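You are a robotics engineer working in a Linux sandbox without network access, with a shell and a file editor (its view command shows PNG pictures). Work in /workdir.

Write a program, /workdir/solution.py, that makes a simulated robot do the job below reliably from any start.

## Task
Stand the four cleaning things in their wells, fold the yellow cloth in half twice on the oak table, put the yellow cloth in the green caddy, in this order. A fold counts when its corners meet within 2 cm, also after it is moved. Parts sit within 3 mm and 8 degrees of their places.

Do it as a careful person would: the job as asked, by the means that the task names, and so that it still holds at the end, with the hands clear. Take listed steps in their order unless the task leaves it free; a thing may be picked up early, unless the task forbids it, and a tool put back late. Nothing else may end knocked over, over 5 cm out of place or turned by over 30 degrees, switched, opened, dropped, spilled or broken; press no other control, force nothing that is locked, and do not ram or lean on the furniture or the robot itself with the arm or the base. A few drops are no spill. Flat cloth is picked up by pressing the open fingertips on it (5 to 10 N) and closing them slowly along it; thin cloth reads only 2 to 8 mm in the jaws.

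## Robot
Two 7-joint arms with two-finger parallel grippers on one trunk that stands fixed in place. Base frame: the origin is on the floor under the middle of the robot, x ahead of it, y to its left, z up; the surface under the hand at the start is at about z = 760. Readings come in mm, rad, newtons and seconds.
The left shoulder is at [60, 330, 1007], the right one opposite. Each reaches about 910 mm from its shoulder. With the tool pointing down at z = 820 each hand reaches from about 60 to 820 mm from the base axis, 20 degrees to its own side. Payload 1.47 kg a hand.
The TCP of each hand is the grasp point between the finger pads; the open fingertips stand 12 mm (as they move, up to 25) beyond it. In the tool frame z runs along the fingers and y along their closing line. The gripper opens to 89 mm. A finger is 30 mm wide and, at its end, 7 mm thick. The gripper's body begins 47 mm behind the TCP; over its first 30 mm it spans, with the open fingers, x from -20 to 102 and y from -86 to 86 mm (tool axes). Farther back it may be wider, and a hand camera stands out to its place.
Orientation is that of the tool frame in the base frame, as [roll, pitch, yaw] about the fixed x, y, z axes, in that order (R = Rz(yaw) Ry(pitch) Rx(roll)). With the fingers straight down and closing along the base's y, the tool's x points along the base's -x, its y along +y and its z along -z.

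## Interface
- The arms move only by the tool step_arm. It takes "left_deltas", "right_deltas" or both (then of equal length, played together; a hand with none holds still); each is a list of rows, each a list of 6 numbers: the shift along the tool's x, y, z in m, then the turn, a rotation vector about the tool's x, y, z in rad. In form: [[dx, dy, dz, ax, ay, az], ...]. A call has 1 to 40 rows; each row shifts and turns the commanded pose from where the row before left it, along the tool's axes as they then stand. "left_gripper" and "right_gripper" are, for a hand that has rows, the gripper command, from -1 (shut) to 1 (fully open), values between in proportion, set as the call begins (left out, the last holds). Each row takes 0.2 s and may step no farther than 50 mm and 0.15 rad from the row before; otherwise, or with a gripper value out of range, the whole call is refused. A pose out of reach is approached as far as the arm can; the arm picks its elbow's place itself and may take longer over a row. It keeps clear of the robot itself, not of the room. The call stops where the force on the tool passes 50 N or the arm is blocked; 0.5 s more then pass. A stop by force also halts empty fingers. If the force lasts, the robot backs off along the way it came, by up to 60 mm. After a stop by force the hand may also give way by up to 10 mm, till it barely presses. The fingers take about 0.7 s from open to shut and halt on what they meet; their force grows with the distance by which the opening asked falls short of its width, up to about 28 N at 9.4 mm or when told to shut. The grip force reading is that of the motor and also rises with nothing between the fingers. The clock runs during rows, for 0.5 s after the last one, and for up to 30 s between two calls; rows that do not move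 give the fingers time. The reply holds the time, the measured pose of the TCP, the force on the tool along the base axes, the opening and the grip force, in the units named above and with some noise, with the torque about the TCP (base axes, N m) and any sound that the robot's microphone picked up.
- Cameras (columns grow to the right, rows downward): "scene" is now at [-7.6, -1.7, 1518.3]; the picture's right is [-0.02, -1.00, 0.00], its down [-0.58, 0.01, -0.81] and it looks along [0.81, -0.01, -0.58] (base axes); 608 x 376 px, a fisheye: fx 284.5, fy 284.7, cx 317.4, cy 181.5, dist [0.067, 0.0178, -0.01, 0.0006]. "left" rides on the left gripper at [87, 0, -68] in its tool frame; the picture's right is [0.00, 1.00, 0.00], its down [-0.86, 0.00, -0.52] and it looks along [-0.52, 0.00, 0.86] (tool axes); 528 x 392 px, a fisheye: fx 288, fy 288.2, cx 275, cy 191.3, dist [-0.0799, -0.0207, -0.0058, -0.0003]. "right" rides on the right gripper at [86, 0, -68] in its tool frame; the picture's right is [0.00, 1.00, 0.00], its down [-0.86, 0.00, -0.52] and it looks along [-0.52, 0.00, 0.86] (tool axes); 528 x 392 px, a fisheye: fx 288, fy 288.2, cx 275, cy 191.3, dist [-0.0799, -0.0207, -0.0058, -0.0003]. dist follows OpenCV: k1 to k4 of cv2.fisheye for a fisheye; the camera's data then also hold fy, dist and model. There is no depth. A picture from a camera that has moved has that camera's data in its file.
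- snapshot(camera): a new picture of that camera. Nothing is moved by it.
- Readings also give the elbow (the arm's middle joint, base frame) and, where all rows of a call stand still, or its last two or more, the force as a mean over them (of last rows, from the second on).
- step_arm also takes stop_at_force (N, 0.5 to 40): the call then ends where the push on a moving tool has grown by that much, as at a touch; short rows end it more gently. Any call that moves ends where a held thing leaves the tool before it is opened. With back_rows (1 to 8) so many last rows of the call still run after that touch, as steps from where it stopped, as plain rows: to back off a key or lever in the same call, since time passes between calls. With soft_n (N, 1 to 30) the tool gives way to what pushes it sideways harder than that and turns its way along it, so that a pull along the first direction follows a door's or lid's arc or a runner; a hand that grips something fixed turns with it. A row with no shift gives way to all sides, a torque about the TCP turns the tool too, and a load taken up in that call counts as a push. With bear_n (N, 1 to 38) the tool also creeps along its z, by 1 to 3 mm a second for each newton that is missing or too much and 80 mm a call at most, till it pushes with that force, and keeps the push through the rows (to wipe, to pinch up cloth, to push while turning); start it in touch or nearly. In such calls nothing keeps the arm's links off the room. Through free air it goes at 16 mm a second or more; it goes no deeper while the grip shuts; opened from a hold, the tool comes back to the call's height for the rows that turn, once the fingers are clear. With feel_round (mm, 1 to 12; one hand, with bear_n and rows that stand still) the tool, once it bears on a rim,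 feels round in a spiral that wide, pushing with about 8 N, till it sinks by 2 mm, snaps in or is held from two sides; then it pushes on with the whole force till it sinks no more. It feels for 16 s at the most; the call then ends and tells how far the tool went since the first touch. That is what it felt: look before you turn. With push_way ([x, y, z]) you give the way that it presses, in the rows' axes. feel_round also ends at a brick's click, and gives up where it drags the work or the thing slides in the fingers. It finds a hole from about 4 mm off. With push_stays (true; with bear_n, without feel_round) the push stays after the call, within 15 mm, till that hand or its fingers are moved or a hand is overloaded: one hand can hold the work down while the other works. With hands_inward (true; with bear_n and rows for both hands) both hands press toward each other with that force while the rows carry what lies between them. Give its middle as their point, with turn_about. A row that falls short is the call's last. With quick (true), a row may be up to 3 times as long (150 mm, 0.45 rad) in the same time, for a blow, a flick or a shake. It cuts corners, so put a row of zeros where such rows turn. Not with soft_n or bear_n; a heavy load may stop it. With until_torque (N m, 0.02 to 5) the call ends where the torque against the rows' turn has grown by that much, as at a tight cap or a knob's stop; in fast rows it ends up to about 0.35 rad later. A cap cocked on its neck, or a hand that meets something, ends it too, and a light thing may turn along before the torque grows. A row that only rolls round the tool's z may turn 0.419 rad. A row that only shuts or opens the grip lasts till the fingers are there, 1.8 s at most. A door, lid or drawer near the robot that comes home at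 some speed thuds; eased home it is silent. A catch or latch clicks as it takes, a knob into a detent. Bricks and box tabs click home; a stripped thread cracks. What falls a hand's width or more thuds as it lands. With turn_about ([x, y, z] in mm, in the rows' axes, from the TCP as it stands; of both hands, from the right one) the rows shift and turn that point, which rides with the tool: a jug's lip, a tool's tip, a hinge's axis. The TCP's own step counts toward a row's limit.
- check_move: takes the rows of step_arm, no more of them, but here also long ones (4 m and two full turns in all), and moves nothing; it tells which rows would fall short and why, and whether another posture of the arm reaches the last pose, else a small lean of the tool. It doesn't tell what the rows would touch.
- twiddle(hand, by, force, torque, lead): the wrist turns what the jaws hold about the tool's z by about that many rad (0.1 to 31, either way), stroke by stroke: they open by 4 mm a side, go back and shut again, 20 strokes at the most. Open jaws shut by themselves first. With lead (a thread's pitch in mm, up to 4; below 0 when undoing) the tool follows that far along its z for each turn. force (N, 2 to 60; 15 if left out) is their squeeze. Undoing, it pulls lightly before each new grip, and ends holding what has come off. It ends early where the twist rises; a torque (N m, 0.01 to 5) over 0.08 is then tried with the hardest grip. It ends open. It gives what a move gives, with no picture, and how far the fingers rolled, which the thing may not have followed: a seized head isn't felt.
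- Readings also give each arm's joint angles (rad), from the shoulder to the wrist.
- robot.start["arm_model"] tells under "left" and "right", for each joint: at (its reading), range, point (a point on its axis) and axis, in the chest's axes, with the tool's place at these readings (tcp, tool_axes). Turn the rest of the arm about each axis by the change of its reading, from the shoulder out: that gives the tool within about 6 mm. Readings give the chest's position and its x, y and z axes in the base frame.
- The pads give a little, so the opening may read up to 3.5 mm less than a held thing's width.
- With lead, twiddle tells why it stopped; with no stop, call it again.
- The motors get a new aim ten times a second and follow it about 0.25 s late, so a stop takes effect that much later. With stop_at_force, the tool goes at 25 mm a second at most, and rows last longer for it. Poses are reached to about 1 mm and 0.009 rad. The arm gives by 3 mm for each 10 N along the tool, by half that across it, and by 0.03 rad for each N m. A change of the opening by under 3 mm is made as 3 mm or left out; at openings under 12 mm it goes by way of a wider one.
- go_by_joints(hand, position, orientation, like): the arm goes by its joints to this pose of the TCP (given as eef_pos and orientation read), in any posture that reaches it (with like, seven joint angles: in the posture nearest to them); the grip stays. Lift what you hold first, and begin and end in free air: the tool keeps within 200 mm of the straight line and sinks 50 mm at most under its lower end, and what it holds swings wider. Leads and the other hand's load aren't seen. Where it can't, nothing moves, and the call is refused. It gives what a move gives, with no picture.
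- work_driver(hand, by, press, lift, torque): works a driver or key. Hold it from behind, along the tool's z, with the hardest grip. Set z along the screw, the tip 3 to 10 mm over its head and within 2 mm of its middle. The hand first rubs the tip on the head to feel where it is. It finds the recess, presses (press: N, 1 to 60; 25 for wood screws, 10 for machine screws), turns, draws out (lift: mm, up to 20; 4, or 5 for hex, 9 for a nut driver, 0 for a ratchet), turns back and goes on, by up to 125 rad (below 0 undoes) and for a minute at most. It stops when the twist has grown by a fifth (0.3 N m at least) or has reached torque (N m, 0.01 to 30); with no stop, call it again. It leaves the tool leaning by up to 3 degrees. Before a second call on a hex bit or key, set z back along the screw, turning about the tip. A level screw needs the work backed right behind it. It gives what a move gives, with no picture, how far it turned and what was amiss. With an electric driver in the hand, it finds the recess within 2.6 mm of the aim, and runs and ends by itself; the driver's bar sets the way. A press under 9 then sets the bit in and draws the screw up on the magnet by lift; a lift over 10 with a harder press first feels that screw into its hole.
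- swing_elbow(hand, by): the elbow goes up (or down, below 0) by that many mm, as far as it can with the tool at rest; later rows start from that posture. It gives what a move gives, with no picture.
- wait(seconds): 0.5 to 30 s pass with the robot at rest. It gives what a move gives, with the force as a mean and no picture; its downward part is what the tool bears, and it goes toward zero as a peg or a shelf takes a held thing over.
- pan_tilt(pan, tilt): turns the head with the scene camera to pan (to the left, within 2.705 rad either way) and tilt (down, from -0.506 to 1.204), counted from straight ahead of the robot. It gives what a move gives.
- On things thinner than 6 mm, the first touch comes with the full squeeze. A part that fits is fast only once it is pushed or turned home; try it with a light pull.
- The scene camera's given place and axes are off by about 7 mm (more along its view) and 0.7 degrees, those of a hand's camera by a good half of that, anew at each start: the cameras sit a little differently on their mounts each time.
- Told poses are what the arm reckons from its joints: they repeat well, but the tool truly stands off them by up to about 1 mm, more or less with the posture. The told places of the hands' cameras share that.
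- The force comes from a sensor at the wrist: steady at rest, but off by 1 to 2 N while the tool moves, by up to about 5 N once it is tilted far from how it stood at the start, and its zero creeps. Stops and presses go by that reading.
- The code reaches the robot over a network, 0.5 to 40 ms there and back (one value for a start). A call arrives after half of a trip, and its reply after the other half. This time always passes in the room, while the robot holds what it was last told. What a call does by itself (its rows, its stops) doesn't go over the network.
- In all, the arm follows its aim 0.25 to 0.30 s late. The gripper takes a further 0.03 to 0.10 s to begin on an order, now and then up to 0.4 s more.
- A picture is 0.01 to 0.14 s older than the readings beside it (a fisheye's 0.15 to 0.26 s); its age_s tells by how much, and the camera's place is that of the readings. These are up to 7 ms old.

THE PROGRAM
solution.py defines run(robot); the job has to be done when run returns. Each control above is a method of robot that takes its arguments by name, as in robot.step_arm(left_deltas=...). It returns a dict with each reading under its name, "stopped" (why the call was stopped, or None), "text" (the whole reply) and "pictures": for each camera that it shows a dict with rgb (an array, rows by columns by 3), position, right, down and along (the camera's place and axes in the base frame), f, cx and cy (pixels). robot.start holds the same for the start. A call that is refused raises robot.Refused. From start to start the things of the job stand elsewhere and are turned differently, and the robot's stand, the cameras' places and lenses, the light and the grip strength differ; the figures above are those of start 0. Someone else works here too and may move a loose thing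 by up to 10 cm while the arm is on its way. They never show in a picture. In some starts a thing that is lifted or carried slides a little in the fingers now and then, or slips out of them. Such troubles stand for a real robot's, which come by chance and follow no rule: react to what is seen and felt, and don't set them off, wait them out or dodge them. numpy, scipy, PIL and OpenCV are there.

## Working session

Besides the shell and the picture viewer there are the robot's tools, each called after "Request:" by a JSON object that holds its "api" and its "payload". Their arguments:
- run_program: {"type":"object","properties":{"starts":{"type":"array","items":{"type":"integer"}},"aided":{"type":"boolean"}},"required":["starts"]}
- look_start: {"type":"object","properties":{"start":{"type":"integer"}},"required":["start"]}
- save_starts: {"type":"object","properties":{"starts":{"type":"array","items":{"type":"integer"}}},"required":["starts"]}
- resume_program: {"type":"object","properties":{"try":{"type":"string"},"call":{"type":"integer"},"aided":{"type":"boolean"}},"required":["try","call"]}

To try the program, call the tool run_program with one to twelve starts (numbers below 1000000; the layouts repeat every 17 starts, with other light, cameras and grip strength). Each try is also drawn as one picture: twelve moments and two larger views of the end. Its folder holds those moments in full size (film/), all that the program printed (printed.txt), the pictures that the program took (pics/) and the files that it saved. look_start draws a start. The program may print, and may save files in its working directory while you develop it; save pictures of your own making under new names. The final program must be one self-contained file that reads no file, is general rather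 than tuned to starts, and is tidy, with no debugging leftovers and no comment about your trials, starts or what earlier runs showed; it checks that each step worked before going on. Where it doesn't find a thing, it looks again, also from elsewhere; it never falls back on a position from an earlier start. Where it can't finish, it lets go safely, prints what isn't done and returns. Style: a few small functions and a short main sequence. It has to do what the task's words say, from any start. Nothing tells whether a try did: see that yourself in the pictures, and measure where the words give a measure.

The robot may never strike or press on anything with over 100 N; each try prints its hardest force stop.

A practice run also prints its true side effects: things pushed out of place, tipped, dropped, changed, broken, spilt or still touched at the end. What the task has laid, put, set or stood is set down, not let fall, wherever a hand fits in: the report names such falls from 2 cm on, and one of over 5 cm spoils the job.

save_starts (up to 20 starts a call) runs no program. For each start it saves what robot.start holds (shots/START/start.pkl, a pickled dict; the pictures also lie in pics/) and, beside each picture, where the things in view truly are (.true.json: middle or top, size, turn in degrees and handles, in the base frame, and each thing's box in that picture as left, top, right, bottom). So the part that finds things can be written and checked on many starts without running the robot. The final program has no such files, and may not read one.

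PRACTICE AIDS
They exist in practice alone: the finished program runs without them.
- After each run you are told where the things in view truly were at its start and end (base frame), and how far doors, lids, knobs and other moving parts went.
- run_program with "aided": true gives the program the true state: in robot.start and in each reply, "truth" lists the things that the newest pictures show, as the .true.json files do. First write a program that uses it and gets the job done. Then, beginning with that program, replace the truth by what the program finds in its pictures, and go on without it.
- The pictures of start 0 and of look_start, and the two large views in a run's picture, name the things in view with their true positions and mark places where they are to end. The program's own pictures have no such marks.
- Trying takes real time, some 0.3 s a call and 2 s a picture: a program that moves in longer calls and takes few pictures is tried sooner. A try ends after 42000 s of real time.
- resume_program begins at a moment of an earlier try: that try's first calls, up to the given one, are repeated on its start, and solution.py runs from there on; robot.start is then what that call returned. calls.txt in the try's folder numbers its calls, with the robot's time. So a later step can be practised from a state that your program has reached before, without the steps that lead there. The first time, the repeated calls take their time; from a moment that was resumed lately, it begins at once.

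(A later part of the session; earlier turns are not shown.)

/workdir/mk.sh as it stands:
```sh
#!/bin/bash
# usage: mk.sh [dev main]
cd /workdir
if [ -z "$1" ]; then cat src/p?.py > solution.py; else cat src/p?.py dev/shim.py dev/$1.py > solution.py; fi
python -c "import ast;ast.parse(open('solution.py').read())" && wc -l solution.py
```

```bash
cd /workdir && cat src/p3.py src/p4.py
```

```text
# ---------------------------------------------------------------- the cleaning things

CRUISE = 920  # a height that clears all four things with room to spare
LOOKOUTS = tuple(itertools.product((520, 700), (420, 220, 20)))


class Bench:
    """What has been seen of the table: its front edge, its bare part, the caddy, the items' feet and the cloth."""

    def __init__(self, arms):
        self.arms = arms
        self.edge = self.bare = self.lane = self.cloth = self.view = self.caddy = self.feet = None

    def look_over(self):
        views = survey(self.arms)
        self.arms.park(RIGHT)
        self.arms.park(LEFT)
        self.edge = front_edge(views)
        self.bare = bare_strips(views, self.edge)
        self.cloth = (self.edge + 160, -250)
        self.caddy = find_caddy(views, (580, 100), 260) or self.search_caddy()
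        self.feet = {item: find_item(views[:4], item, (620, 300), 320, self.caddy) for item in ITEMS}

    def look_down(self, xy, z=1110, yaw=-pi):
        self.arms.move({LEFT: viewpoint(LEFT, xy, z, yaw)}, opening=0)
        return self.arms.look(LEFT)

    def search_caddy(self):
        for place in LOOKOUTS:
            caddy = find_caddy([self.look_down(place)], place, 220)
            if caddy:
                return caddy
        raise Failed('the caddy is nowhere to be seen')

    def follow_caddy(self, view, doubt=6):
        """Notes where the caddy is now and tells whether it has been moved."""
        before = self.caddy
        found = find_caddy([view], before.middle, 120, before.yaw + np.arange(-10, 11) * .05) or before
        moved = norm(found.point(WELL_ROW) - before.point(WELL_ROW)) > 20
        self.caddy = found if moved else fit_caddy([view], before, doubt)
        return moved

    def look_at_caddy(self, yaw=ACROSS):
        view = self.look_down(self.caddy.point(0), yaw=yaw)
        self.follow_caddy(view)
        return view

    def others(self, item):
        return {other: foot for other, foot in self.feet.items() if other != item and foot is not None}

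    def worth(self, item, q):
        """How good a pose is for holding the item, by the room among the others, the reach and the wrist's turn."""
        turn = abs(q[3] + pi - azimuth(LEFT, q))
        excess = max(0, 100 * (turn - 2.8), *(stretch_of(LEFT, raised(q, by)) - 638 for by in (0, 60)))
        return room_for_hand(q, width_of(item) + 20, self.others(item)) - 3 * excess - 2 * turn

    def best_grip(self, item, xy, z, lean):
        """The best of the poses in which the left hand holds the item at this place with this lean."""
        yaws = azimuth(LEFT, xy) - pi + np.linspace(-2.4, 2.4, 33)
        return max((slanted(xy, z, yaw, lean) for yaw in yaws), key=lambda q: self.worth(item, q))


def slanted(xy, z, yaw, lean):
    """The pose that leans about its closing line, so that its camera rises."""
    return pose((*xy[:2], z), yaw, -lean * heading(yaw))


def room_for_hand(q, opening, feet):
    """The gap that the hand and its line of sight, coming down to this pose, leave to the items on these feet."""
    gaps = [25]
    for item, foot in feet.items():
        axis = foot + np.outer(np.arange(item.profile[-1][0], -100, -8), [0, 0, 1])
        x, y, z = ((axis - q[:3]) @ tool_axes(q)).T
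        across = abs(y) - np.interp(-z, [-25, 0, 40], [opening / 2 + 10, opening / 2 + 25, 86])
        along = np.maximum(-20 - x, x - np.where(z < -38, 105, 20))
        gaps.extend((np.hypot(across.clip(0), along.clip(0)) - width_of(item) / 2)[z < 35])
        gaps.append(np.hypot(x[0] - np.clip(x[0], 0, 60), y[0]) / 2)
    return min(gaps)


def above(q, z):
    """The pose at another height, drawn in toward the left shoulder if the arm needs it."""
    q = raised(q, z - q[2])
    while stretch_of(LEFT, q) > 638:
        q[:2] -= 3 * heading(azimuth(LEFT, q))
    return q


def holds_item(arms):
    return arms.read(LEFT, 'grip_width') > 10


def touch_down(arms, q, **options):
    """Lowers the left hand from above till it touches, and tells whether that is at this pose."""
    arms.move({LEFT: above(q, CRUISE + 30)}, **options)
    if not arms.attempt({LEFT: above(q, q[2] + 28)}, stride=5, stop_at_force=5):
        arms.attempt({LEFT: raised(q, -8)}, stride=2.5, stop_at_force=3)
    return arms.pose(LEFT)[2] < q[2] + 8


def rise(arms):
    q = arms.pose(LEFT)
    arms.move({LEFT: above(q, q[2] + 60)}, {LEFT: above(q, CRUISE + 30)}, stride=25)


def close_on(arms, item, arrived):
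    """Shuts the jaws if the hand has arrived, and tells whether the item is between them; if not, withdraws."""
    if arrived:
        arms.stay([LEFT], opening=0)
        if abs(arms.read(LEFT, 'grip_width') - width_of(item) + 1) < 3:
            return True
        arms.stay([LEFT], opening=width_of(item) + 20)
    rise(arms)
    return False


def carry_over(arms, item, start, end):
    """Grips a lying item in one pose and sets it down in another. Tells whether it could be gripped."""
    if not close_on(arms, item, touch_down(arms, start, opening=width_of(item) + 20)):
        return False
    rise(arms)
    touch_down(arms, end)
    arms.stay([LEFT], opening=width_of(item) + 20)
    rise(arms)
    return True


def over_fallen(bench, xy, yaw, lean=0):
    """The pose with the fingertips on the table or the tray's floor at this place."""
    floor = TRAY if bench.caddy.covers(xy) else TABLE
    return slanted(xy, floor + TIP * np.cos(lean) + 15 * np.sin(abs(lean)), wrap(yaw, azimuth(LEFT, xy) - 2 * pi), lean)


def raise_fallen(bench, item, xy, way):
    """Takes the next of three steps: the item is rolled clear, laid into the tray and set on its foot by a slanting hand."""
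    def room(q):
        walls = abs(turned(bench.caddy.walls() - q[:2], -q[3])) - [17, width_of(item) / 2 + 19]
        return min(bench.worth(item, q), walls.max(1).min()) - 8 * norm(q[4:])

    def transfer(xy):
        options = [(over_fallen(bench, xy, way + flip, lean), over_fallen(bench, tray, ready + flip, lean))
                   for flip in (0, pi) for lean in (0, .25, -.25, .5)]
        return max(((min(map(room, poses)), poses) for poses in options), key=lambda option: option[0])

    def rolling(toward):
        return [raised(over_fallen(bench, xy + on * heading(toward), toward + pi), width_of(item) - 4) for on in (-8, 30)]

    def gain(toward):
        return transfer(xy + 25 * heading(toward))[0] + min(5, *(bench.worth(item, q) for q in rolling(toward)))
    arms, tray = bench.arms, bench.caddy.point(40)
    ready = max(azimuth(LEFT, tray) - pi + np.array([-1.5, -1.1, -.7, .7, 1.1, 1.5]),
                key=lambda yaw: bench.worth(item, over_fallen(bench, tray, yaw, 1)) + yaw / 2)
    gap, poses = transfer(xy)
    if norm(xy - tray) < 25 and abs(wrap(way - ready)) < .3:
        carry_over(arms, item, over_fallen(bench, xy, way, 1), bench.best_grip(item, tray, TRAY + item.grip, 1 - pi / 2))
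        arms.park(LEFT)
    elif gap < -3 or not carry_over(arms, item, *poses):
        start, end = rolling(max(np.arange(0, 2 * pi, .4), key=gain))
        touch_down(arms, start, opening=0)
        arms.attempt({LEFT: raised(end, arms.pose(LEFT)[2] - end[2])}, stride=4, bear_n=6)
        rise(arms)


def look_for(bench, item, place):
    """Looks from three sides. Returns where the item is, or None, and which way it points if it lies."""
    views = [bench.look_down(place + 75 * heading(yaw), yaw=yaw) for yaw in (ACROSS, -pi, -pi / 2)]
    for view, (other, foot) in itertools.product(views, bench.others(item).items()):
        view.hide(silhouette(view, other, foot)[0])
    return find_fallen(views, item, place, 180, bench.caddy) or (find_item(views, item, place, 180, bench.caddy), None)


def locate(bench, item):
    """Searches for an item, from where the hand is, and stands it up if it has fallen. Returns its foot."""
    places = [bench.arms.pose(LEFT)[:2], *LOOKOUTS]
    for _ in range(24):
        place = places.pop(0)
        found, way = look_for(bench, item, place)
        if found is not None and norm(found[:2] - SHOULDER[LEFT][:2]) < 820:
            if norm(found[:2] - place) > 100:
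                places.insert(0, found[:2])
            elif way is None:
                return found
            else:
                bench.look_at_caddy(-pi)
                raise_fallen(bench, item, found, way)
                places = [found, bench.caddy.point(40), *LOOKOUTS]
        if not places:
            raise Failed(f'the {item.name} is nowhere to be seen')
    raise Failed(f'the {item.name} cannot be stood up')


def pick_item(bench, item):
    """Grips the item where it stands now and lifts it. Returns the hand's lean and the item's colour bands."""
    def grips(lean):
        return [bench.best_grip(item, xy, z + item.grip, lean) for xy, z in ((foot, foot[2]), (bench.caddy.well(item), TRAY))]
    arms = bench.arms
    for _ in range(6):
        if bench.feet[item] is None:
            bench.feet[item] = locate(bench, item)
        foot = bench.feet[item]
        lean = max((0, .15, .3, .45), key=lambda lean: sum(bench.worth(item, q) for q in grips(lean)) - 30 * lean)
        grip = grips(lean)[0]
        arms.move({LEFT: above(grip, CRUISE)}, opening=width_of(item) + 20)
        bench.feet[item] = seen = find_item([arms.look(LEFT)], item, foot, 120, bench.caddy)
        if seen is None or norm(seen - foot) > 8:
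            continue
        grip[:3] += seen - foot
        arms.move({LEFT: above(grip, seen[2] + item.profile[-1][0] + 35)})
        if close_on(arms, item, not arms.attempt({LEFT: grip}, stride=5, stop_at_force=8)):
            view, tcp = arms.look(LEFT), arms.pose(LEFT)[:3]
            arms.move({LEFT: raised(grip, 40)}, {LEFT: above(grip, CRUISE + item.grip)}, stride=30)
            if holds_item(arms):
                return lean, colour_bands(view, item, tcp, [tcp[2] - seen[2]])
    raise Failed(f'the {item.name} cannot be picked up')


def insert_item(bench, item, lean, bands):
    """Lowers the held item into its well, aiming by one picture of both, and lets go. Tells whether that worked."""
    arms, hang = bench.arms, np.array([0, 0, item.grip])

    def carrying(xy, z):
        return {LEFT: above(slanted(xy[:2] + hang[:2], 0, yaw, lean), z + hang[2])}

    def look_past_item(doubt):
        view, tcp = arms.look(LEFT), arms.pose(LEFT)[:3]
        foot = fit_item([view], item, tcp - [*hang[:2], grip_height(view, item, tcp, bands)], 25, doubt - 2)
        view.hide(silhouette(view, item, foot)[0])
        return bench.follow_caddy(view, doubt), tcp - foot

    for miss in ((0, 0), (0, 0), (1, 0), (0, -1), (-1, 0), (0, 1), (0, 0), (2, 0), (-2, 0)):
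        yaw = bench.best_grip(item, bench.caddy.well(item), TRAY + item.grip, lean)[3]
        arms.move(carrying(bench.caddy.point(-40), CRUISE))
        hang = look_past_item(6)[1]
        if not holds_item(arms):
            return False
        arms.attempt(*(carrying(bench.caddy.well(item), z) for z in (CRUISE, RIM + 14)), stride=30)
        moved, hang = look_past_item(2)
        aim = bench.caddy.well(item) + turned(miss, yaw)
        if holds_item(arms) and not moved and norm(arms.pose(LEFT)[:2] - aim) < 30:
            arms.attempt(carrying(aim, RIM + 8), carrying(aim, TRAY - 5), stride=2.5, stop_at_force=4)
            if arms.pose(LEFT)[2] < TRAY + hang[2] + 6:
                arms.stay([LEFT], opening=width_of(item) + 14)
                rise(arms)
                return True
        arms.move(carrying(arms.pose(LEFT), CRUISE))
    arms.move(carrying(bench.feet[item], CRUISE))
    raise Failed(f'the {item.name} does not go into its well')


def in_well(bench, item, enough):
    """Tells whether the item is seen in its well from any, or all, of three sides."""
    views = (bench.look_at_caddy(yaw) for yaw in (-pi, ACROSS, -pi / 2))
    return enough(likeness(view, item, grid(bench.caddy.well(item), 12, 2), TRAY).max() > .27 for view in views)


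def stand_item(bench, item):
    for _ in range(3):
        seated = insert_item(bench, item, *pick_item(bench, item))
        if in_well(bench, item, any if seated else all):
            bench.feet[item] = at_height(bench.caddy.well(item), TRAY)
            return
        bench.feet[item] = None
    raise Failed(f'the {item.name} does not stay in its well')


def stand_items(bench):
    """Stands the items in their wells, from the well nearest to the left shoulder outward."""
    for item in sorted(ITEMS, key=lambda item: norm(bench.caddy.well(item) - SHOULDER[LEFT][:2])):
        stand_item(bench, item)
    bench.arms.park(LEFT)


# ---------------------------------------------------------------- seeing the cloth

SIDE = 292  # of the cloth
WAY = {LEFT: 1, RIGHT: -1}  # the way round an outline from each hand's far corner toward the robot
Box = namedtuple('Box', 'middle yaw size')


def outline_in(view, centre, half=280, z=TABLE + 2):
    """The outline of the cloth within a square, counterclockwise, or None."""
    xy = grid(centre, half)
    mask = cv2.morphologyEx(np.uint8(view.map('yellow', xy, z) > .5), cv2.MORPH_OPEN, np.ones((5, 5)))
    contours = cv2.findContours(mask, cv2.RETR_EXTERNAL, cv2.CHAIN_APPROX_NONE)[0]
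    contours = [c for c in contours if cv2.contourArea(c) > 10 * half]
    if not contours:
        return None
    columns, rows = max(contours, key=cv2.contourArea)[:, 0].T
    return xy[rows, columns]


def middle_of(outline):
    moments = cv2.moments(np.float32(outline))
    return np.array([moments['m10'], moments['m01']]) / moments['m00']


def outermost(outline, direction):
    return outline[(outline @ heading(direction)).argmax()]


def box_of(outline):
    """The rectangle around an outline; its yaw is that of the side nearest to x."""
    middle, _, degrees = cv2.minAreaRect(np.float32(outline))
    yaw = wrap(np.radians(degrees), -pi / 4, pi / 2)
    return Box(np.array(middle), yaw, np.ptp(turned(outline, -yaw), axis=0))


def outline_from(outline, corner, way, length):
    """The piece of an outline that leaves a corner this way round."""
    run = outline[(norm(outline - corner, axis=1).argmin() + way * np.arange(90)) % len(outline)]
    return run[norm(run - corner, axis=1) < length]


def side_from(outline, corner, way):
    """A corner set onto the side that leaves it this way round, and that side's direction."""
    run = outline_from(outline, corner, way, 66)[8:]
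    along = np.linalg.svd(run - run.mean(0))[2][0]
    along *= np.sign(along @ (run.mean(0) - corner))
    return run.mean(0) + along * (along @ (corner - run.mean(0))), along


def near_corners(view, outline):
    """The flat cloth's near corners by hand, each set onto its hem, and the direction away from that hem."""
    corners = {hand: outermost(outline, WAY[hand] * .75 * pi) for hand in BOTH}
    leftward = unit(corners[LEFT] - corners[RIGHT])
    onward, steps = turned(leftward, -pi / 2), np.arange(-7, 7, .25)
    yellowness = cv2.GaussianBlur(view.rgb @ [-.5, 1, -.6], (0, 0), 1)
    for hand in BOTH:
        hem = corners[hand] - np.outer(np.arange(5, 22), WAY[hand] * leftward)
        across = view.sample(yellowness, at_height(hem + steps[:, None, None] * onward, TABLE + 2)).mean(1)
        corners[hand] = corners[hand] + steps[np.gradient(across).argmax()] * onward
    return corners, turned(unit(corners[LEFT] - corners[RIGHT]), -pi / 2)


def bend_of(outline, corner, way, length):
    """How far the piece of outline that leaves a corner strays from straight, and its direction before it bends."""
    run = outline_from(outline, corner, way, length) - corner
    aside = abs(run @ turned(unit(run[-1]), pi / 2))
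    return aside.max(), unit(run[max(aside.argmax(), 14)])


def is_pleated(view, outline, corner, way):
    """Tells by the bends of the hem and the side, and by the shadows, whether a pleat lies next to a corner."""
    start, along = side_from(outline, corner, way)
    xy = start + turned(np.mgrid[10:60, 5:25].T * [1, way], angle(along))
    shade = cv2.GaussianBlur(np.log(view.sample(view.rgb[..., :2].sum(2) + 4, at_height(xy, TABLE + 2))), (0, 0), 2)
    return np.ptp(shade) > .46 or max(bend_of(outline, corner, -way, 44)[0], bend_of(outline, corner, way, 54)[0]) > 6.5


def has_flap(view, outline):
    """Tells by the shadows within the folded cloth's outline whether a part of it lies turned over."""
    xy = grid(middle_of(outline), 80)
    shade = np.log(cv2.GaussianBlur(view.sample(view.rgb.sum(2), at_height(xy, TABLE + 8)), (0, 0), 1.5) + 1)
    within = cv2.erode(np.uint8(view.map('yellow', xy, TABLE + 2) > .5), np.ones((41, 41)), borderValue=0)
    return np.sum(np.hypot(*np.gradient(shade)) * within > .042) > 300


def heap_corners(outline):
    """The corners at the two ends of the heap's open hem, by the hand that is to take them."""
    middle = middle_of(outline)
    right = outermost(outline, angle(outermost(outline, -2.1) - middle) - .4)
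    return {LEFT: outermost(outline, angle(right - middle) + 2.6), RIGHT: right}


def front_edge(views):
    """The x of the table's front edge."""
    xy = grid((450, -230), 220)
    wood = sum(view.map('wood', xy, TABLE) for view in views)
    seen = sum(view.sample(view.clear, at_height(xy, TABLE)) for view in views)
    return xy[(np.median(wood / (seen + .1), axis=1) > .5).argmax(), 0, 0] - .5


def bare_strips(views, edge):
    """The values of y at which the table holds nothing but the cloth, as far in as the cloth needs."""
    xy = grid((edge + 150, -280), 440, 2)[152:290]
    bare = np.max([view.map('wood yellow orange', xy, TABLE) for view in views], 0)
    return xy[0, cv2.medianBlur(bare, 5).min(0) > .4, 1]
```

```bash
cd /workdir && cat src/p5.py src/p6.py
```

```text
# ---------------------------------------------------------------- handling the cloth

LEG = 116.5  # the cloth that is left on either side of a pinch at its middle
INSET = 36  # from the corners of the folded cloth to the grip that carries it


def tips_at(hand, xy, height, yaw, lean=(0, 0), limit=620):
    """The pose with the shut fingertips at this height over the table."""
    return reaching(hand, at_height(xy, TABLE + height), yaw, lean, (0, 0, TIP), limit)


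def tips_of(q):
    return q[:3] + TIP * tool_axes(q)[:, 2]


def setback(opening):
    """How far open fingertips stand behind shut ones."""
    return np.interp(opening, [35, 44, 67, 89], [0, .9, 4.9, 12])


def cloth_lane(bench):
    """The y of the middle of the bare lane, as near to both arms as can be, in which the cloth is worked."""
    rim = bench.caddy.point(*np.meshgrid([-126, 126], [-96, 96]))[..., 1].min()
    left = min(-60, rim - 22, *(bench.caddy.well(item)[1] - 100 for item in ITEMS))
    for y in np.arange(left - SIDE / 2, -450, -4):
        if np.sum(abs(bench.bare - y) < SIDE / 2 + 16) >= SIDE / 2 + 15:
            return y
    raise Failed('there is no room to spread the cloth')


def overlook(bench):
    """Looks down on the cloth with the right hand and returns its outline."""
    for aside in ((0, 0), (0, 0), (0, 0), (0, -200), (150, 0), (-100, 100)):
        centre = np.add(bench.cloth, aside)
        bench.arms.move({RIGHT: viewpoint(RIGHT, centre - [62, 0], 1160, -pi)}, opening=0)
        bench.view = bench.arms.look(RIGHT)
        outline = outline_in(bench.view, centre)
        if outline is not None:
            bench.cloth = middle_of(outline)
            if norm((bench.cloth - centre) * [1, .3]) < 35:
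                return outline
    raise Failed('the cloth is not to be seen')


def press_level(arms, hands, force):
    """Presses the open fingers down and tips each hand till both of its fingers bear alike."""
    def twist(hand):
        return tool_axes(arms.pose(hand))[:, 0] @ arms.read(hand, 'torque')
    free = {hand: twist(hand) for hand in hands}
    arms.stay(hands, 5, bear_n=force)
    for _ in range(3):
        uneven = {hand: twist(hand) - free[hand] for hand in hands}
        if all(abs(uneven[hand]) < .07 and arms.read(hand, 'contact_force')[2] > force / 2 for hand in hands):
            break
        arms.step({hand: [[0, 0, 0, .07 * uneven[hand], 0, 0], [0] * 6, [0] * 6] for hand in hands}, bear_n=force)


def slide(arms, start, yaw, way, opening=76):
    """Presses the right hand's open fingers on the cloth and slides it along a way of places and turns."""
    down = tips_at(RIGHT, start, 7 - setback(opening), yaw, limit=640)
    arms.move({RIGHT: tips_at(RIGHT, start, 70, yaw)}, {RIGHT: down}, opening=opening)
    press_level(arms, [RIGHT], 6)
    q = arms.pose(RIGHT)
    arms.attempt(*({RIGHT: q + [*(xy - start), 0, turn, 0, 0]} for xy, turn in way), stride=20, bear_n=6)
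    arms.lift([RIGHT], 70)


def pinch_place(hand, xy, yaw, opening, limit=640):
    """The pose with both open fingertips on the table, leaning about the closing line if the arm needs it."""
    outward = heading(yaw) * np.sign(heading(yaw) @ (xy - SHOULDER[hand][:2]))
    for lean in np.arange(0, .6, .02):
        q = tips_at(hand, xy + min(8, 80 * lean) * outward, 15 * np.sin(lean) - setback(opening), yaw, lean * outward, 999)
        if stretch_of(hand, raised(q, 12)) < limit:
            break
    return q


def pinch(arms, places, opening, thickness=1.5):
    """Pinches up a ridge of cloth at each hand's place and tells whether all hands hold one this thick."""
    hands = list(places)
    arms.move({hand: reaching(hand, q[:3] + [0, 0, 60], q[3], q[4:], limit=642) for hand, q in places.items()}, opening=opening)
    arms.move({hand: raised(q, 7) for hand, q in places.items()})
    press_level(arms, hands, 8)
    arms.stay(hands, 2, bear_n=8, opening=0)
    arms.attempt({hand: raised(arms.pose(hand), 12) for hand in hands})
    return all(thickness < arms.read(hand, 'grip_width') < 7 for hand in hands)


def unpinch(arms, hands, opening, onward=0):
    """Opens the fingers while they press on the cloth, which draws its ridge flat."""
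    count = int(np.ceil(opening / 18))
    arms.stay(hands, 4, bear_n=7)
    for k in range(count):
        rows = {hand: [[*tool_axes(arms.pose(hand))[0] * onward / count / 3000, 0, 0, 0]] * 3 for hand in hands}
        arms.step(rows, opening=opening * (k + 1) / count, bear_n=7)
    arms.lift(hands, 50, stride=25)


def draw_taut(arms, holding_at, span):
    """Parts the hands, which hold the cloth between them, till it pulls. Returns a span just short of that."""
    def tension():
        return (arms.read(RIGHT, 'contact_force') - arms.read(LEFT, 'contact_force'))[1] / 2
    slack = tension()
    for span in np.arange(span + 7, SIDE + 20, 7):
        arms.move(holding_at(span))
        if tension() > slack + .6:
            return span - 5.5
    raise Failed('the cloth has slipped from a hand')


def fetch_heap(bench):
    """Slides the heap till the left hand can reach its corner. Returns its outline."""
    for _ in range(4):
        outline = overlook(bench)
        corners = heap_corners(outline)
        shift = np.minimum([bench.edge + 180, bench.lane + 110] - corners[LEFT], [0, 200])
        if norm(corners[LEFT] - [30, 0] - SHOULDER[LEFT][:2]) < 725 or norm(shift) < 45:
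            break
        corner, along = side_from(outline, corners[LEFT], 1)
        start = corner + 70 * along + 52 * turned(along, pi / 2)
        slide(bench.arms, start, wrap(angle(along), -1.5 * pi), [(start + shift, 0)], 60)
    return outline


def bare_corners(bench, outline):
    """Draws the heap's corners out from under pleats that lie next to them. Returns its outline."""
    for hand in BOTH * 2:
        corner = heap_corners(outline)[hand]
        if is_pleated(bench.view, outline, corner, WAY[hand]):
            along = bend_of(outline, corner, -WAY[hand], 44)[1]
            out = np.maximum(corner - 40 * along, [bench.edge + 12, -np.inf])
            slide(bench.arms, corner + 2 * along, angle(along) - pi, [(out, 0)], 0)
            outline = overlook(bench)
    return outline


def take_corner(arms, hand, outline):
    """Pinches the side of the cloth next to a corner and tells whether that worked."""
    way, straight = WAY[hand], ACROSS if hand == LEFT else -pi / 2

    def place(inward, opening):
        yaw = straight + wrap(angle(along) - pi)
        return pinch_place(hand, corner + inward * along + 5 * turned(along, way * pi / 2), yaw, opening)
    corner, along = side_from(outline, heap_corners(outline)[hand], way)
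    for inward, opening in ((29, 42), (44, 50), (58, 50), (36, 56)):
        q = place(inward, opening)
        arms.move({hand: reaching(hand, q[:3] + [0, 0, 110], q[3], q[4:], limit=642)}, opening=opening)
        outline = outline_in(arms.look(hand), corner)
        if outline is None or norm(outline - corner, axis=1).min() > 30:
            return False
        near = outline[norm(outline - corner, axis=1) < 36]
        corner, along = side_from(outline, outermost(near, angle(along) - way * .75 * pi), way)
        if pinch(arms, {hand: place(inward, opening)}, opening):
            return True
        unpinch(arms, [hand], opening + 6)
    return False


def take_corners(bench):
    """Takes the heap by the two corners of its open hem."""
    arms = bench.arms
    for _ in range(3):
        outline = bare_corners(bench, fetch_heap(bench))
        arms.park(RIGHT)
        if take_corner(arms, LEFT, outline):
            q = arms.pose(LEFT)
            arms.move({LEFT: tips_at(LEFT, tips_of(q)[:2], 25, q[3], -.5 * heading(q[3]))})
            if take_corner(arms, RIGHT, outline):
                return
            arms.move({LEFT: q})
            unpinch(arms, [LEFT], 48)
        arms.park(LEFT)
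    raise Failed('its corners cannot be pinched')


def spread(bench):
    """Takes the heap up by two corners and draws it flat onto the table over the front edge."""
    arms = bench.arms

    def holding_at(x, span, height):
        lean = .15 * (height > 20)
        return {LEFT: tips_at(LEFT, (bench.edge + x, bench.lane + span / 2), height, ACROSS, (0, -lean)),
                RIGHT: tips_at(RIGHT, (bench.edge + x, bench.lane - span / 2), height, -pi / 2, (0, lean))}
    bench.lane = cloth_lane(bench)
    take_corners(bench)
    arms.lift(BOTH, 90, stride=30)
    arms.move(holding_at(60, 245, 285), stride=30)
    span = draw_taut(arms, lambda span: holding_at(60, span, 285), 245)
    arms.move(*(holding_at(x, span, height) for x, height in ((-50, 285), (-50, 90), (60, 35), (230, 22))), stride=35)
    arms.move(holding_at(238, span, 7), stride=12)
    unpinch(arms, BOTH, 36, 11)
    bench.cloth = (bench.edge + 135, bench.lane)
    arms.park(LEFT)


def pinch_middles(bench, opening, thickness, slack):
    """Pinches both sides of the flat cloth and tells whether each pinch is at the middle of its side."""
    def leg(hand):
        tips = tips_of(arms.pose(hand))[:2]
        near = outline_in(arms.look(hand), tips - LEG * onward, 70)
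        return 0 if near is None else (tips - outermost(near, WAY[hand] * .75 * pi)) @ onward
    arms, outline, places = bench.arms, overlook(bench), {}
    corners, onward = near_corners(bench.view, outline)
    if abs(norm(corners[LEFT] - corners[RIGHT]) - SIDE) > 30:
        raise Failed('the cloth does not lie flat')
    for hand in BOTH:
        outward, rest = turned(onward, WAY[hand] * pi / 2), SIDE / 2 + .7 - (outline - corners[hand]) @ onward
        middle = outermost((outline + np.outer(rest, onward))[abs(rest) < 1], angle(outward))
        places[hand] = pinch_place(hand, middle - 9 * outward, ACROSS + angle(onward), opening, 646)
    return pinch(arms, places, opening, thickness) and all(abs(leg(hand) - LEG) < slack for hand in BOTH)


def flatten(bench):
    """Undoes the pinches at the middles, only ever pulling at the near half, which a push would pleat."""
    arms = bench.arms
    reach = [x for x in range(41) if stretch_of(LEFT, arms.pose(LEFT) + [x, 0, 0, 0, 0, 0]) < 644]
    unpinch(arms, BOTH, 80, max(reach, default=0))
    arms.park(LEFT)
    outline = overlook(bench)
    corners, onward = near_corners(bench.view, outline)
    starts = {hand: corners[hand] + turned((30, -14 * WAY[hand]), angle(onward)) for hand in BOTH}
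    for height in (60, 8):
        arms.move({hand: tips_at(hand, starts[hand], height, ACROSS, limit=640) for hand in BOTH}, opening=0)
    arms.stay(BOTH, 6, bear_n=6)
    arms.attempt({hand: arms.pose(hand) + [bench.edge - 16 - corners[hand][0], 0, 0, 0, 0, 0] for hand in BOTH}, stride=8, bear_n=6)
    arms.lift(BOTH, 60)
    arms.park(LEFT)


def fold_once(bench):
    """Lifts the flat cloth by the middles of its sides, so that it hangs double, and lays it down.

    A thick, double ridge is tried for first: it leaves a stiff crease that carries the next fold.
    """
    arms = bench.arms

    def holding_at(x, span, height):
        return {hand: tips_at(hand, (bench.edge + x, bench.lane + side * span / 2), height, ACROSS)
                for hand, side in zip(BOTH, (1, -1))}
    for opening, thickness, slack in ((69, 3.05, 5.5), (71, 3.05, 5.5), (67, 3.05, 5.5), (73, 3.05, 7.5), (69, 1.5, 7.5)):
        if pinch_middles(bench, opening, thickness, slack):
            break
        flatten(bench)
    else:
        raise Failed('its middle cannot be pinched')
    arms.move(holding_at(170, 252, 160), stride=25)
    span = draw_taut(arms, lambda span: holding_at(170, span, 160), 252)
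    arms.move(holding_at(195, span, 128), stride=15)
    arms.move(*(holding_at(x, span, height) for x, height in ((145, 105), (90, 55), (45, 8))), stride=20)
    arms.stay(BOTH, opening=25)
    arms.lift(BOTH, 70, stride=25)
    bench.cloth = (bench.edge + 100, bench.lane)
    arms.park(LEFT)


def check_fold(outline, size):
    """Makes sure that the cloth is of the size that its folds should have left, and returns its box."""
    box = outline is not None and box_of(outline)
    if not box or abs(box.size - size).max() > 30:
        raise Failed('the corners do not meet')
    return box


def turn_to_edge(bench, overhang, size):
    """Gives the folded cloth a quarter turn and slides its near end over the table's edge."""
    box = check_fold(overlook(bench), size)
    length, turn = box.size[1] - 8, pi / 2 - box.yaw
    clear = np.array([bench.edge + length / 2 - 3, min(box.middle[1], bench.lane + SIDE / 2 - .56 * length - 5)])
    bench.cloth = np.array([bench.edge + length / 2 - overhang, bench.lane + 65])
    slide(bench.arms, box.middle, box.yaw - pi,
          [((box.middle + 2 * clear) / 3, .2 * turn), (clear, .45 * turn), (clear, turn), (bench.cloth, turn)])


def square_up(bench, overhang):
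    """Slides the folded cloth till it overhangs the table squarely. Returns its near left corner."""
    for attempt in range(6):
        outline = overlook(bench)
        box, corner = box_of(outline), outermost(outline, .75 * pi)
        excess = bench.edge - overhang - outline[abs(outline[:, 1] - corner[1] + 28) < 20, 0].min()
        if abs(excess) < 4 + attempt / 2 and abs(box.yaw) < .06 + .02 * attempt:
            return corner
        slide(bench.arms, box.middle, box.yaw - pi / 2, [(box.middle + [excess + np.clip(excess, -4, 4), 0], -1.1 * box.yaw)])
    raise Failed('it cannot be brought to the edge')


def swing_of(bench):
    """How far the left hand has to point to the right to reach the cloth at the table's edge."""
    return np.clip((bench.lane + 225) / 400, -.35, 0)


def pitched(bench, x, y, height, pitch):
    """The left hand by its fingertips, pitched down from level, with its closing line in the x-z plane."""
    level = tool_axes(pose((0, 0, 0), ACROSS + swing_of(bench), pi / 2 * heading(swing_of(bench))))
    axes = Rotation.from_rotvec([0, pitch, 0]).as_matrix() @ level
    return {LEFT: pose_of([x, y, TABLE + height] - TIP * axes[:, 2], axes, ACROSS)}


def scoop(bench, overhang, inset, thickness):
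    """Grips the overhanging end of the folded cloth by its faces, with all of its layers.

    The overhang has to let a finger under without drooping. Returns the grip's x and y and its depth.
    """
    arms, x = bench.arms, bench.edge + 4.5 + 15 * swing_of(bench)
    for more in (0, 4, -3, 2):
        corner = square_up(bench, overhang + more)
        y = corner[1] - inset
        way_in = [{LEFT: reaching(LEFT, (x - 25, y + 60, 960), ACROSS)}, pitched(bench, x - 50, y, 120, .45),
                  pitched(bench, x - 50, y, -2.5, .35), pitched(bench, x, y, -2.5, .35)]
        arms.park(RIGHT)
        arms.move(way_in[0], opening=50)
        arms.move(*way_in[1:], stride=30)
        arms.move(pitched(bench, x, y, 21.5, .35), stride=12)
        arms.stay([LEFT], opening=0)
        if arms.read(LEFT, 'grip_width') > thickness:
            return x, y, x - corner[0] + 2
        arms.stay([LEFT], opening=50)
        arms.move(*way_in[::-1], stride=20)
        arms.park(LEFT)
        slide(arms, bench.cloth, -pi / 2, [(bench.cloth + [30, 0], 0)])
    raise Failed('its layers cannot be gripped')


def smooth_flap(bench):
    """Turns back a flap that lies on the folded cloth: one finger pins the cloth, the other one opens into the flap."""
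    arms, way = bench.arms, heading(-1.08)
    for inward in ((92, 62), (100, 52)):
        outline = overlook(bench)
        if not has_flap(bench.view, outline):
            return
        start = outermost(outline, .25 * pi) - inward
        arms.move(*({RIGHT: tips_at(RIGHT, start, height, angle(way) - pi / 2)} for height in (60, 10)))
        arms.stay([RIGHT], 6, bear_n=3)
        for opening in range(11, 89, 11):
            shift = at_height(5.5 * way, setback(opening - 11) - setback(opening)) @ tool_axes(arms.pose(RIGHT))
            arms.step({RIGHT: [[*shift / 1000, 0, 0, 0], [0] * 6]}, opening=opening, bear_n=3)
        arms.lift([RIGHT], 60, stride=25)


def fold_again(bench):
    """Carries the near end of the folded strip over onto its far end."""
    arms = bench.arms
    turn_to_edge(bench, 26, (SIDE / 2, SIDE))
    x, y, depth = scoop(bench, 25, 52, 2.55)

    def stretch(back):
        return stretch_of(LEFT, pitched(bench, x + SIDE - back - 28 - 2 * depth, y, 20, 1.5)[LEFT])
    back = next((back for back in range(0, 70, 5) if stretch(back) < 625), 70)
    way = [(-back / 2, 35, .55), (-back - 15, 55, .7)] if back else []
    way += [(-back - 20 * (back > 0), 85, 1), (10 - back, 120, 1.3), (60 - back, 125, 1.5)]
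    arms.move(*(pitched(bench, x + on, y, height, pitch) for on, height, pitch in way), stride=20)
    outline = outline_in(arms.look(LEFT), (x + 120, y))
    if outline is None or arms.read(LEFT, 'grip_width') < 1.2:
        raise Failed('it has slipped from the jaws')
    far = outermost(outline, .25 * pi)
    x, y = far - [depth + 4, 54]
    arms.move(*(pitched(bench, x - short, y, height, 1.5) for short, height in ((55, 100), (15, 55), (0, 20))), stride=15)
    arms.stay([LEFT], opening=36)
    arms.move(pitched(bench, x + 8, y, 65, 1.4), stride=12)
    bench.cloth = far - SIDE / 4
    arms.park(LEFT)
    smooth_flap(bench)


def lay_in_tray(bench):
    """Lowers the hanging cloth into the tray and lays it down, turned over, so that it cannot curl under."""
    def laying(on, height, lean):
        way = heading(yaw - pi / 2)
        return {LEFT: tips_at(LEFT, tray + on * way + (SIDE / 4 - INSET) * heading(yaw), TRAY - TABLE + height, yaw, -lean * way, 640)}
    arms = bench.arms
    arms.move({LEFT: tips_at(LEFT, arms.pose(LEFT)[:2] + [0, 40], 285, ACROSS)}, stride=30)
    bench.follow_caddy(arms.look(LEFT))
    tray = bench.caddy.point(29)
    yaw = wrap(bench.caddy.yaw, azimuth(LEFT, tray) - pi - .4, pi)
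    arms.move(laying(-66, 280, 0), stride=30)
    for sag in (10, 24, 38):
        way = [laying(-66, 170, 0), laying(-66, 128 - sag, .2), laying(-33, 100 - sag, .4),
               laying(-2, 68 - .6 * sag, .5), laying(27, 36, .45), laying(48, 11, .35)]
        arms.move(*way, stride=18)
        if sag == 38 or arms.look(LEFT).map('yellow', grid(tray + turned((-35, -25), yaw), 10), TRAY + 6).mean() > .5:
            break
        arms.move(*way[::-1], stride=18)
    arms.stay([LEFT], opening=22)
    arms.move(laying(62, 26, .35), laying(74, 55, .35), laying(74, 170, .2), stride=15)


def put_in_caddy(bench):
    """Takes the folded cloth by its open side, next to its corners, and lays it into the caddy."""
    turn_to_edge(bench, 23, SIDE / 2)
    x, y, _ = scoop(bench, 23, INSET, 4.15)
    bench.arms.move(*(pitched(bench, x + on, y, height, pitch)
                      for on, height, pitch in ((5, 60, .7), (35, 130, 1.2), (55, 200, 1.4))), stride=25)
    lay_in_tray(bench)
    outline = outline_in(bench.look_at_caddy(), bench.caddy.point(29), 130, TRAY + 6)
    if norm(check_fold(outline, SIDE / 2).middle - bench.caddy.point(29)) > 35:
        raise Failed('it does not lie in the tray')


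# ---------------------------------------------------------------- the job

STEPS = (('finding the things', Bench.look_over),
         ('standing the cleaning things in their wells', stand_items),
         ('spreading the cloth', spread),
         ('the first fold', fold_once),
         ('the second fold', fold_again),
         ('putting the cloth in the caddy', put_in_caddy))


def let_go(bench):
    """Sets down on the table whatever the hands still hold, and lifts them."""
    arms = bench.arms
    poses = {hand: arms.pose(hand) for hand in BOTH
             if arms.read(hand, 'grip_width') > 1.2 and arms.read(hand, 'gripper_force') > 12}
    if poses:
        inward = max(max(0, bench.edge + 40 - q[0]) * (q[2] > CRUISE) for q in poses.values())
        over = {hand: q + [inward, 0, 0, 0, 0, 0] for hand, q in poses.items()}
        arms.attempt(over)
        arms.attempt({hand: raised(q, TABLE + 8 - tips_of(q)[2]) for hand, q in over.items()}, stride=15, stop_at_force=4)
        arms.stay(poses, opening=55)
    for hand in BOTH:
        arms.attempt({hand: raised(arms.pose(hand), max(0, 980 - arms.pose(hand)[2]))})


def run(robot):
    bench = Bench(Arms(robot))
    for k, (_, step) in enumerate(STEPS):
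        try:
            step(bench)
        except (Failed, robot.Refused) as trouble:
            print(f'Not done: {", ".join(name for name, _ in STEPS[k:])} ({trouble}).')
            let_go(bench)
            return
    print('Done.')
```

```bash
cd /workdir && cp -r src old/src_pre060 && ./mk.sh m4 && cat dev/m4.py | head -60 && df -h /workdir | tail -1
```

```text
1404 solution.py
_CLOTH=('overlook','fetch_heap','take_corner','pinch','spread','fold_once','square_up','scoop','fold_again','put_in_caddy','draw_taut','slide','pinch_middles','smooth_flap','flatten','draw_out')
_watch('fit_mount','pick_item','insert_item','in_well','stand_items','fetch_heap','is_pleated','pinch','pinch_middles','spread','fold_once','square_up','scoop','fold_again','put_in_caddy','draw_taut','slide','cloth_lane','check_fold','let_go','has_flap','smooth_flap','flatten','draw_out')
STEPS=tuple((n,globals().get(f.__name__,f)) for n,f in STEPS)
if globals().get('_NOITEMS'): STEPS=STEPS[:1]+STEPS[2:]
_r0=_r
def _r(x):
    if isinstance(x,np.ndarray) and x.size>12: return '.'
    if isinstance(x,np.bool_): return bool(x)
    return _r0(x)
_tr=_truth
def _truth(n,a):
    t=_tr('overlook',a) if n=='put_in_caddy' else _tr(n,a)
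    return t+(['w',_S['s']['left_grip_width'],_S['s']['right_grip_width']] if n in('pinch','scoop','draw_taut') else [])
_p=pinch
def pinch(arms,places,*w):
    o0=np.array(_T['yellow cloth']['own_corners'])[:,:2]
    r=_p(arms,places,*w)
    if len(places)==2:
        o=np.array(_T['yellow cloth']['own_corners'])[:,:2]; L=[]
        for h,i in((LEFT,0),(RIGHT,1)):
            q=arms.pose(h); e=heading(q[3]+pi/2); e*=np.sign(e[0]); L+=[(tips_of(q)[:2]-o[i])@e]
        log('   legs',L,'aim',[(tips_of(places[h])[:2]-o0[i])@-heading(places[h][3]+pi/2) for i,h in enumerate(BOTH)],'act',[(tips_of(arms.pose(h))[:2]-o0[i])@-heading(places[h][3]+pi/2) for i,h in enumerate(BOTH)])
    return r
_st=Arms.stay
def _stay(self,hands,count=1,**o):
    r=_st(self,hands,count,**o)
    if o=={'opening':0}: log('   shut',self.read(LEFT,'grip_width'),self.read(LEFT,'gripper_force'))
    return r
Arms.stay=_stay
_fc=Bench.follow_caddy
def _follow(self,*a):
    r=_fc(self,*a); t=_T.get('green caddy')
    if t and (r or self.view is not None): log('   follow',r,self.caddy.middle-t['centre'][:2],wrap(self.caddy.yaw-np.radians(t['yaw'])))
    return r
Bench.follow_caddy=_follow
_run=run
def _body(robot):
    _run(robot); log('FINAL',*_tr('overlook',[]),_tr('caddy',[]))
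def run(robot): _main(robot,_body)
/dev/vda        252G  3.0G   79G   4% /
```

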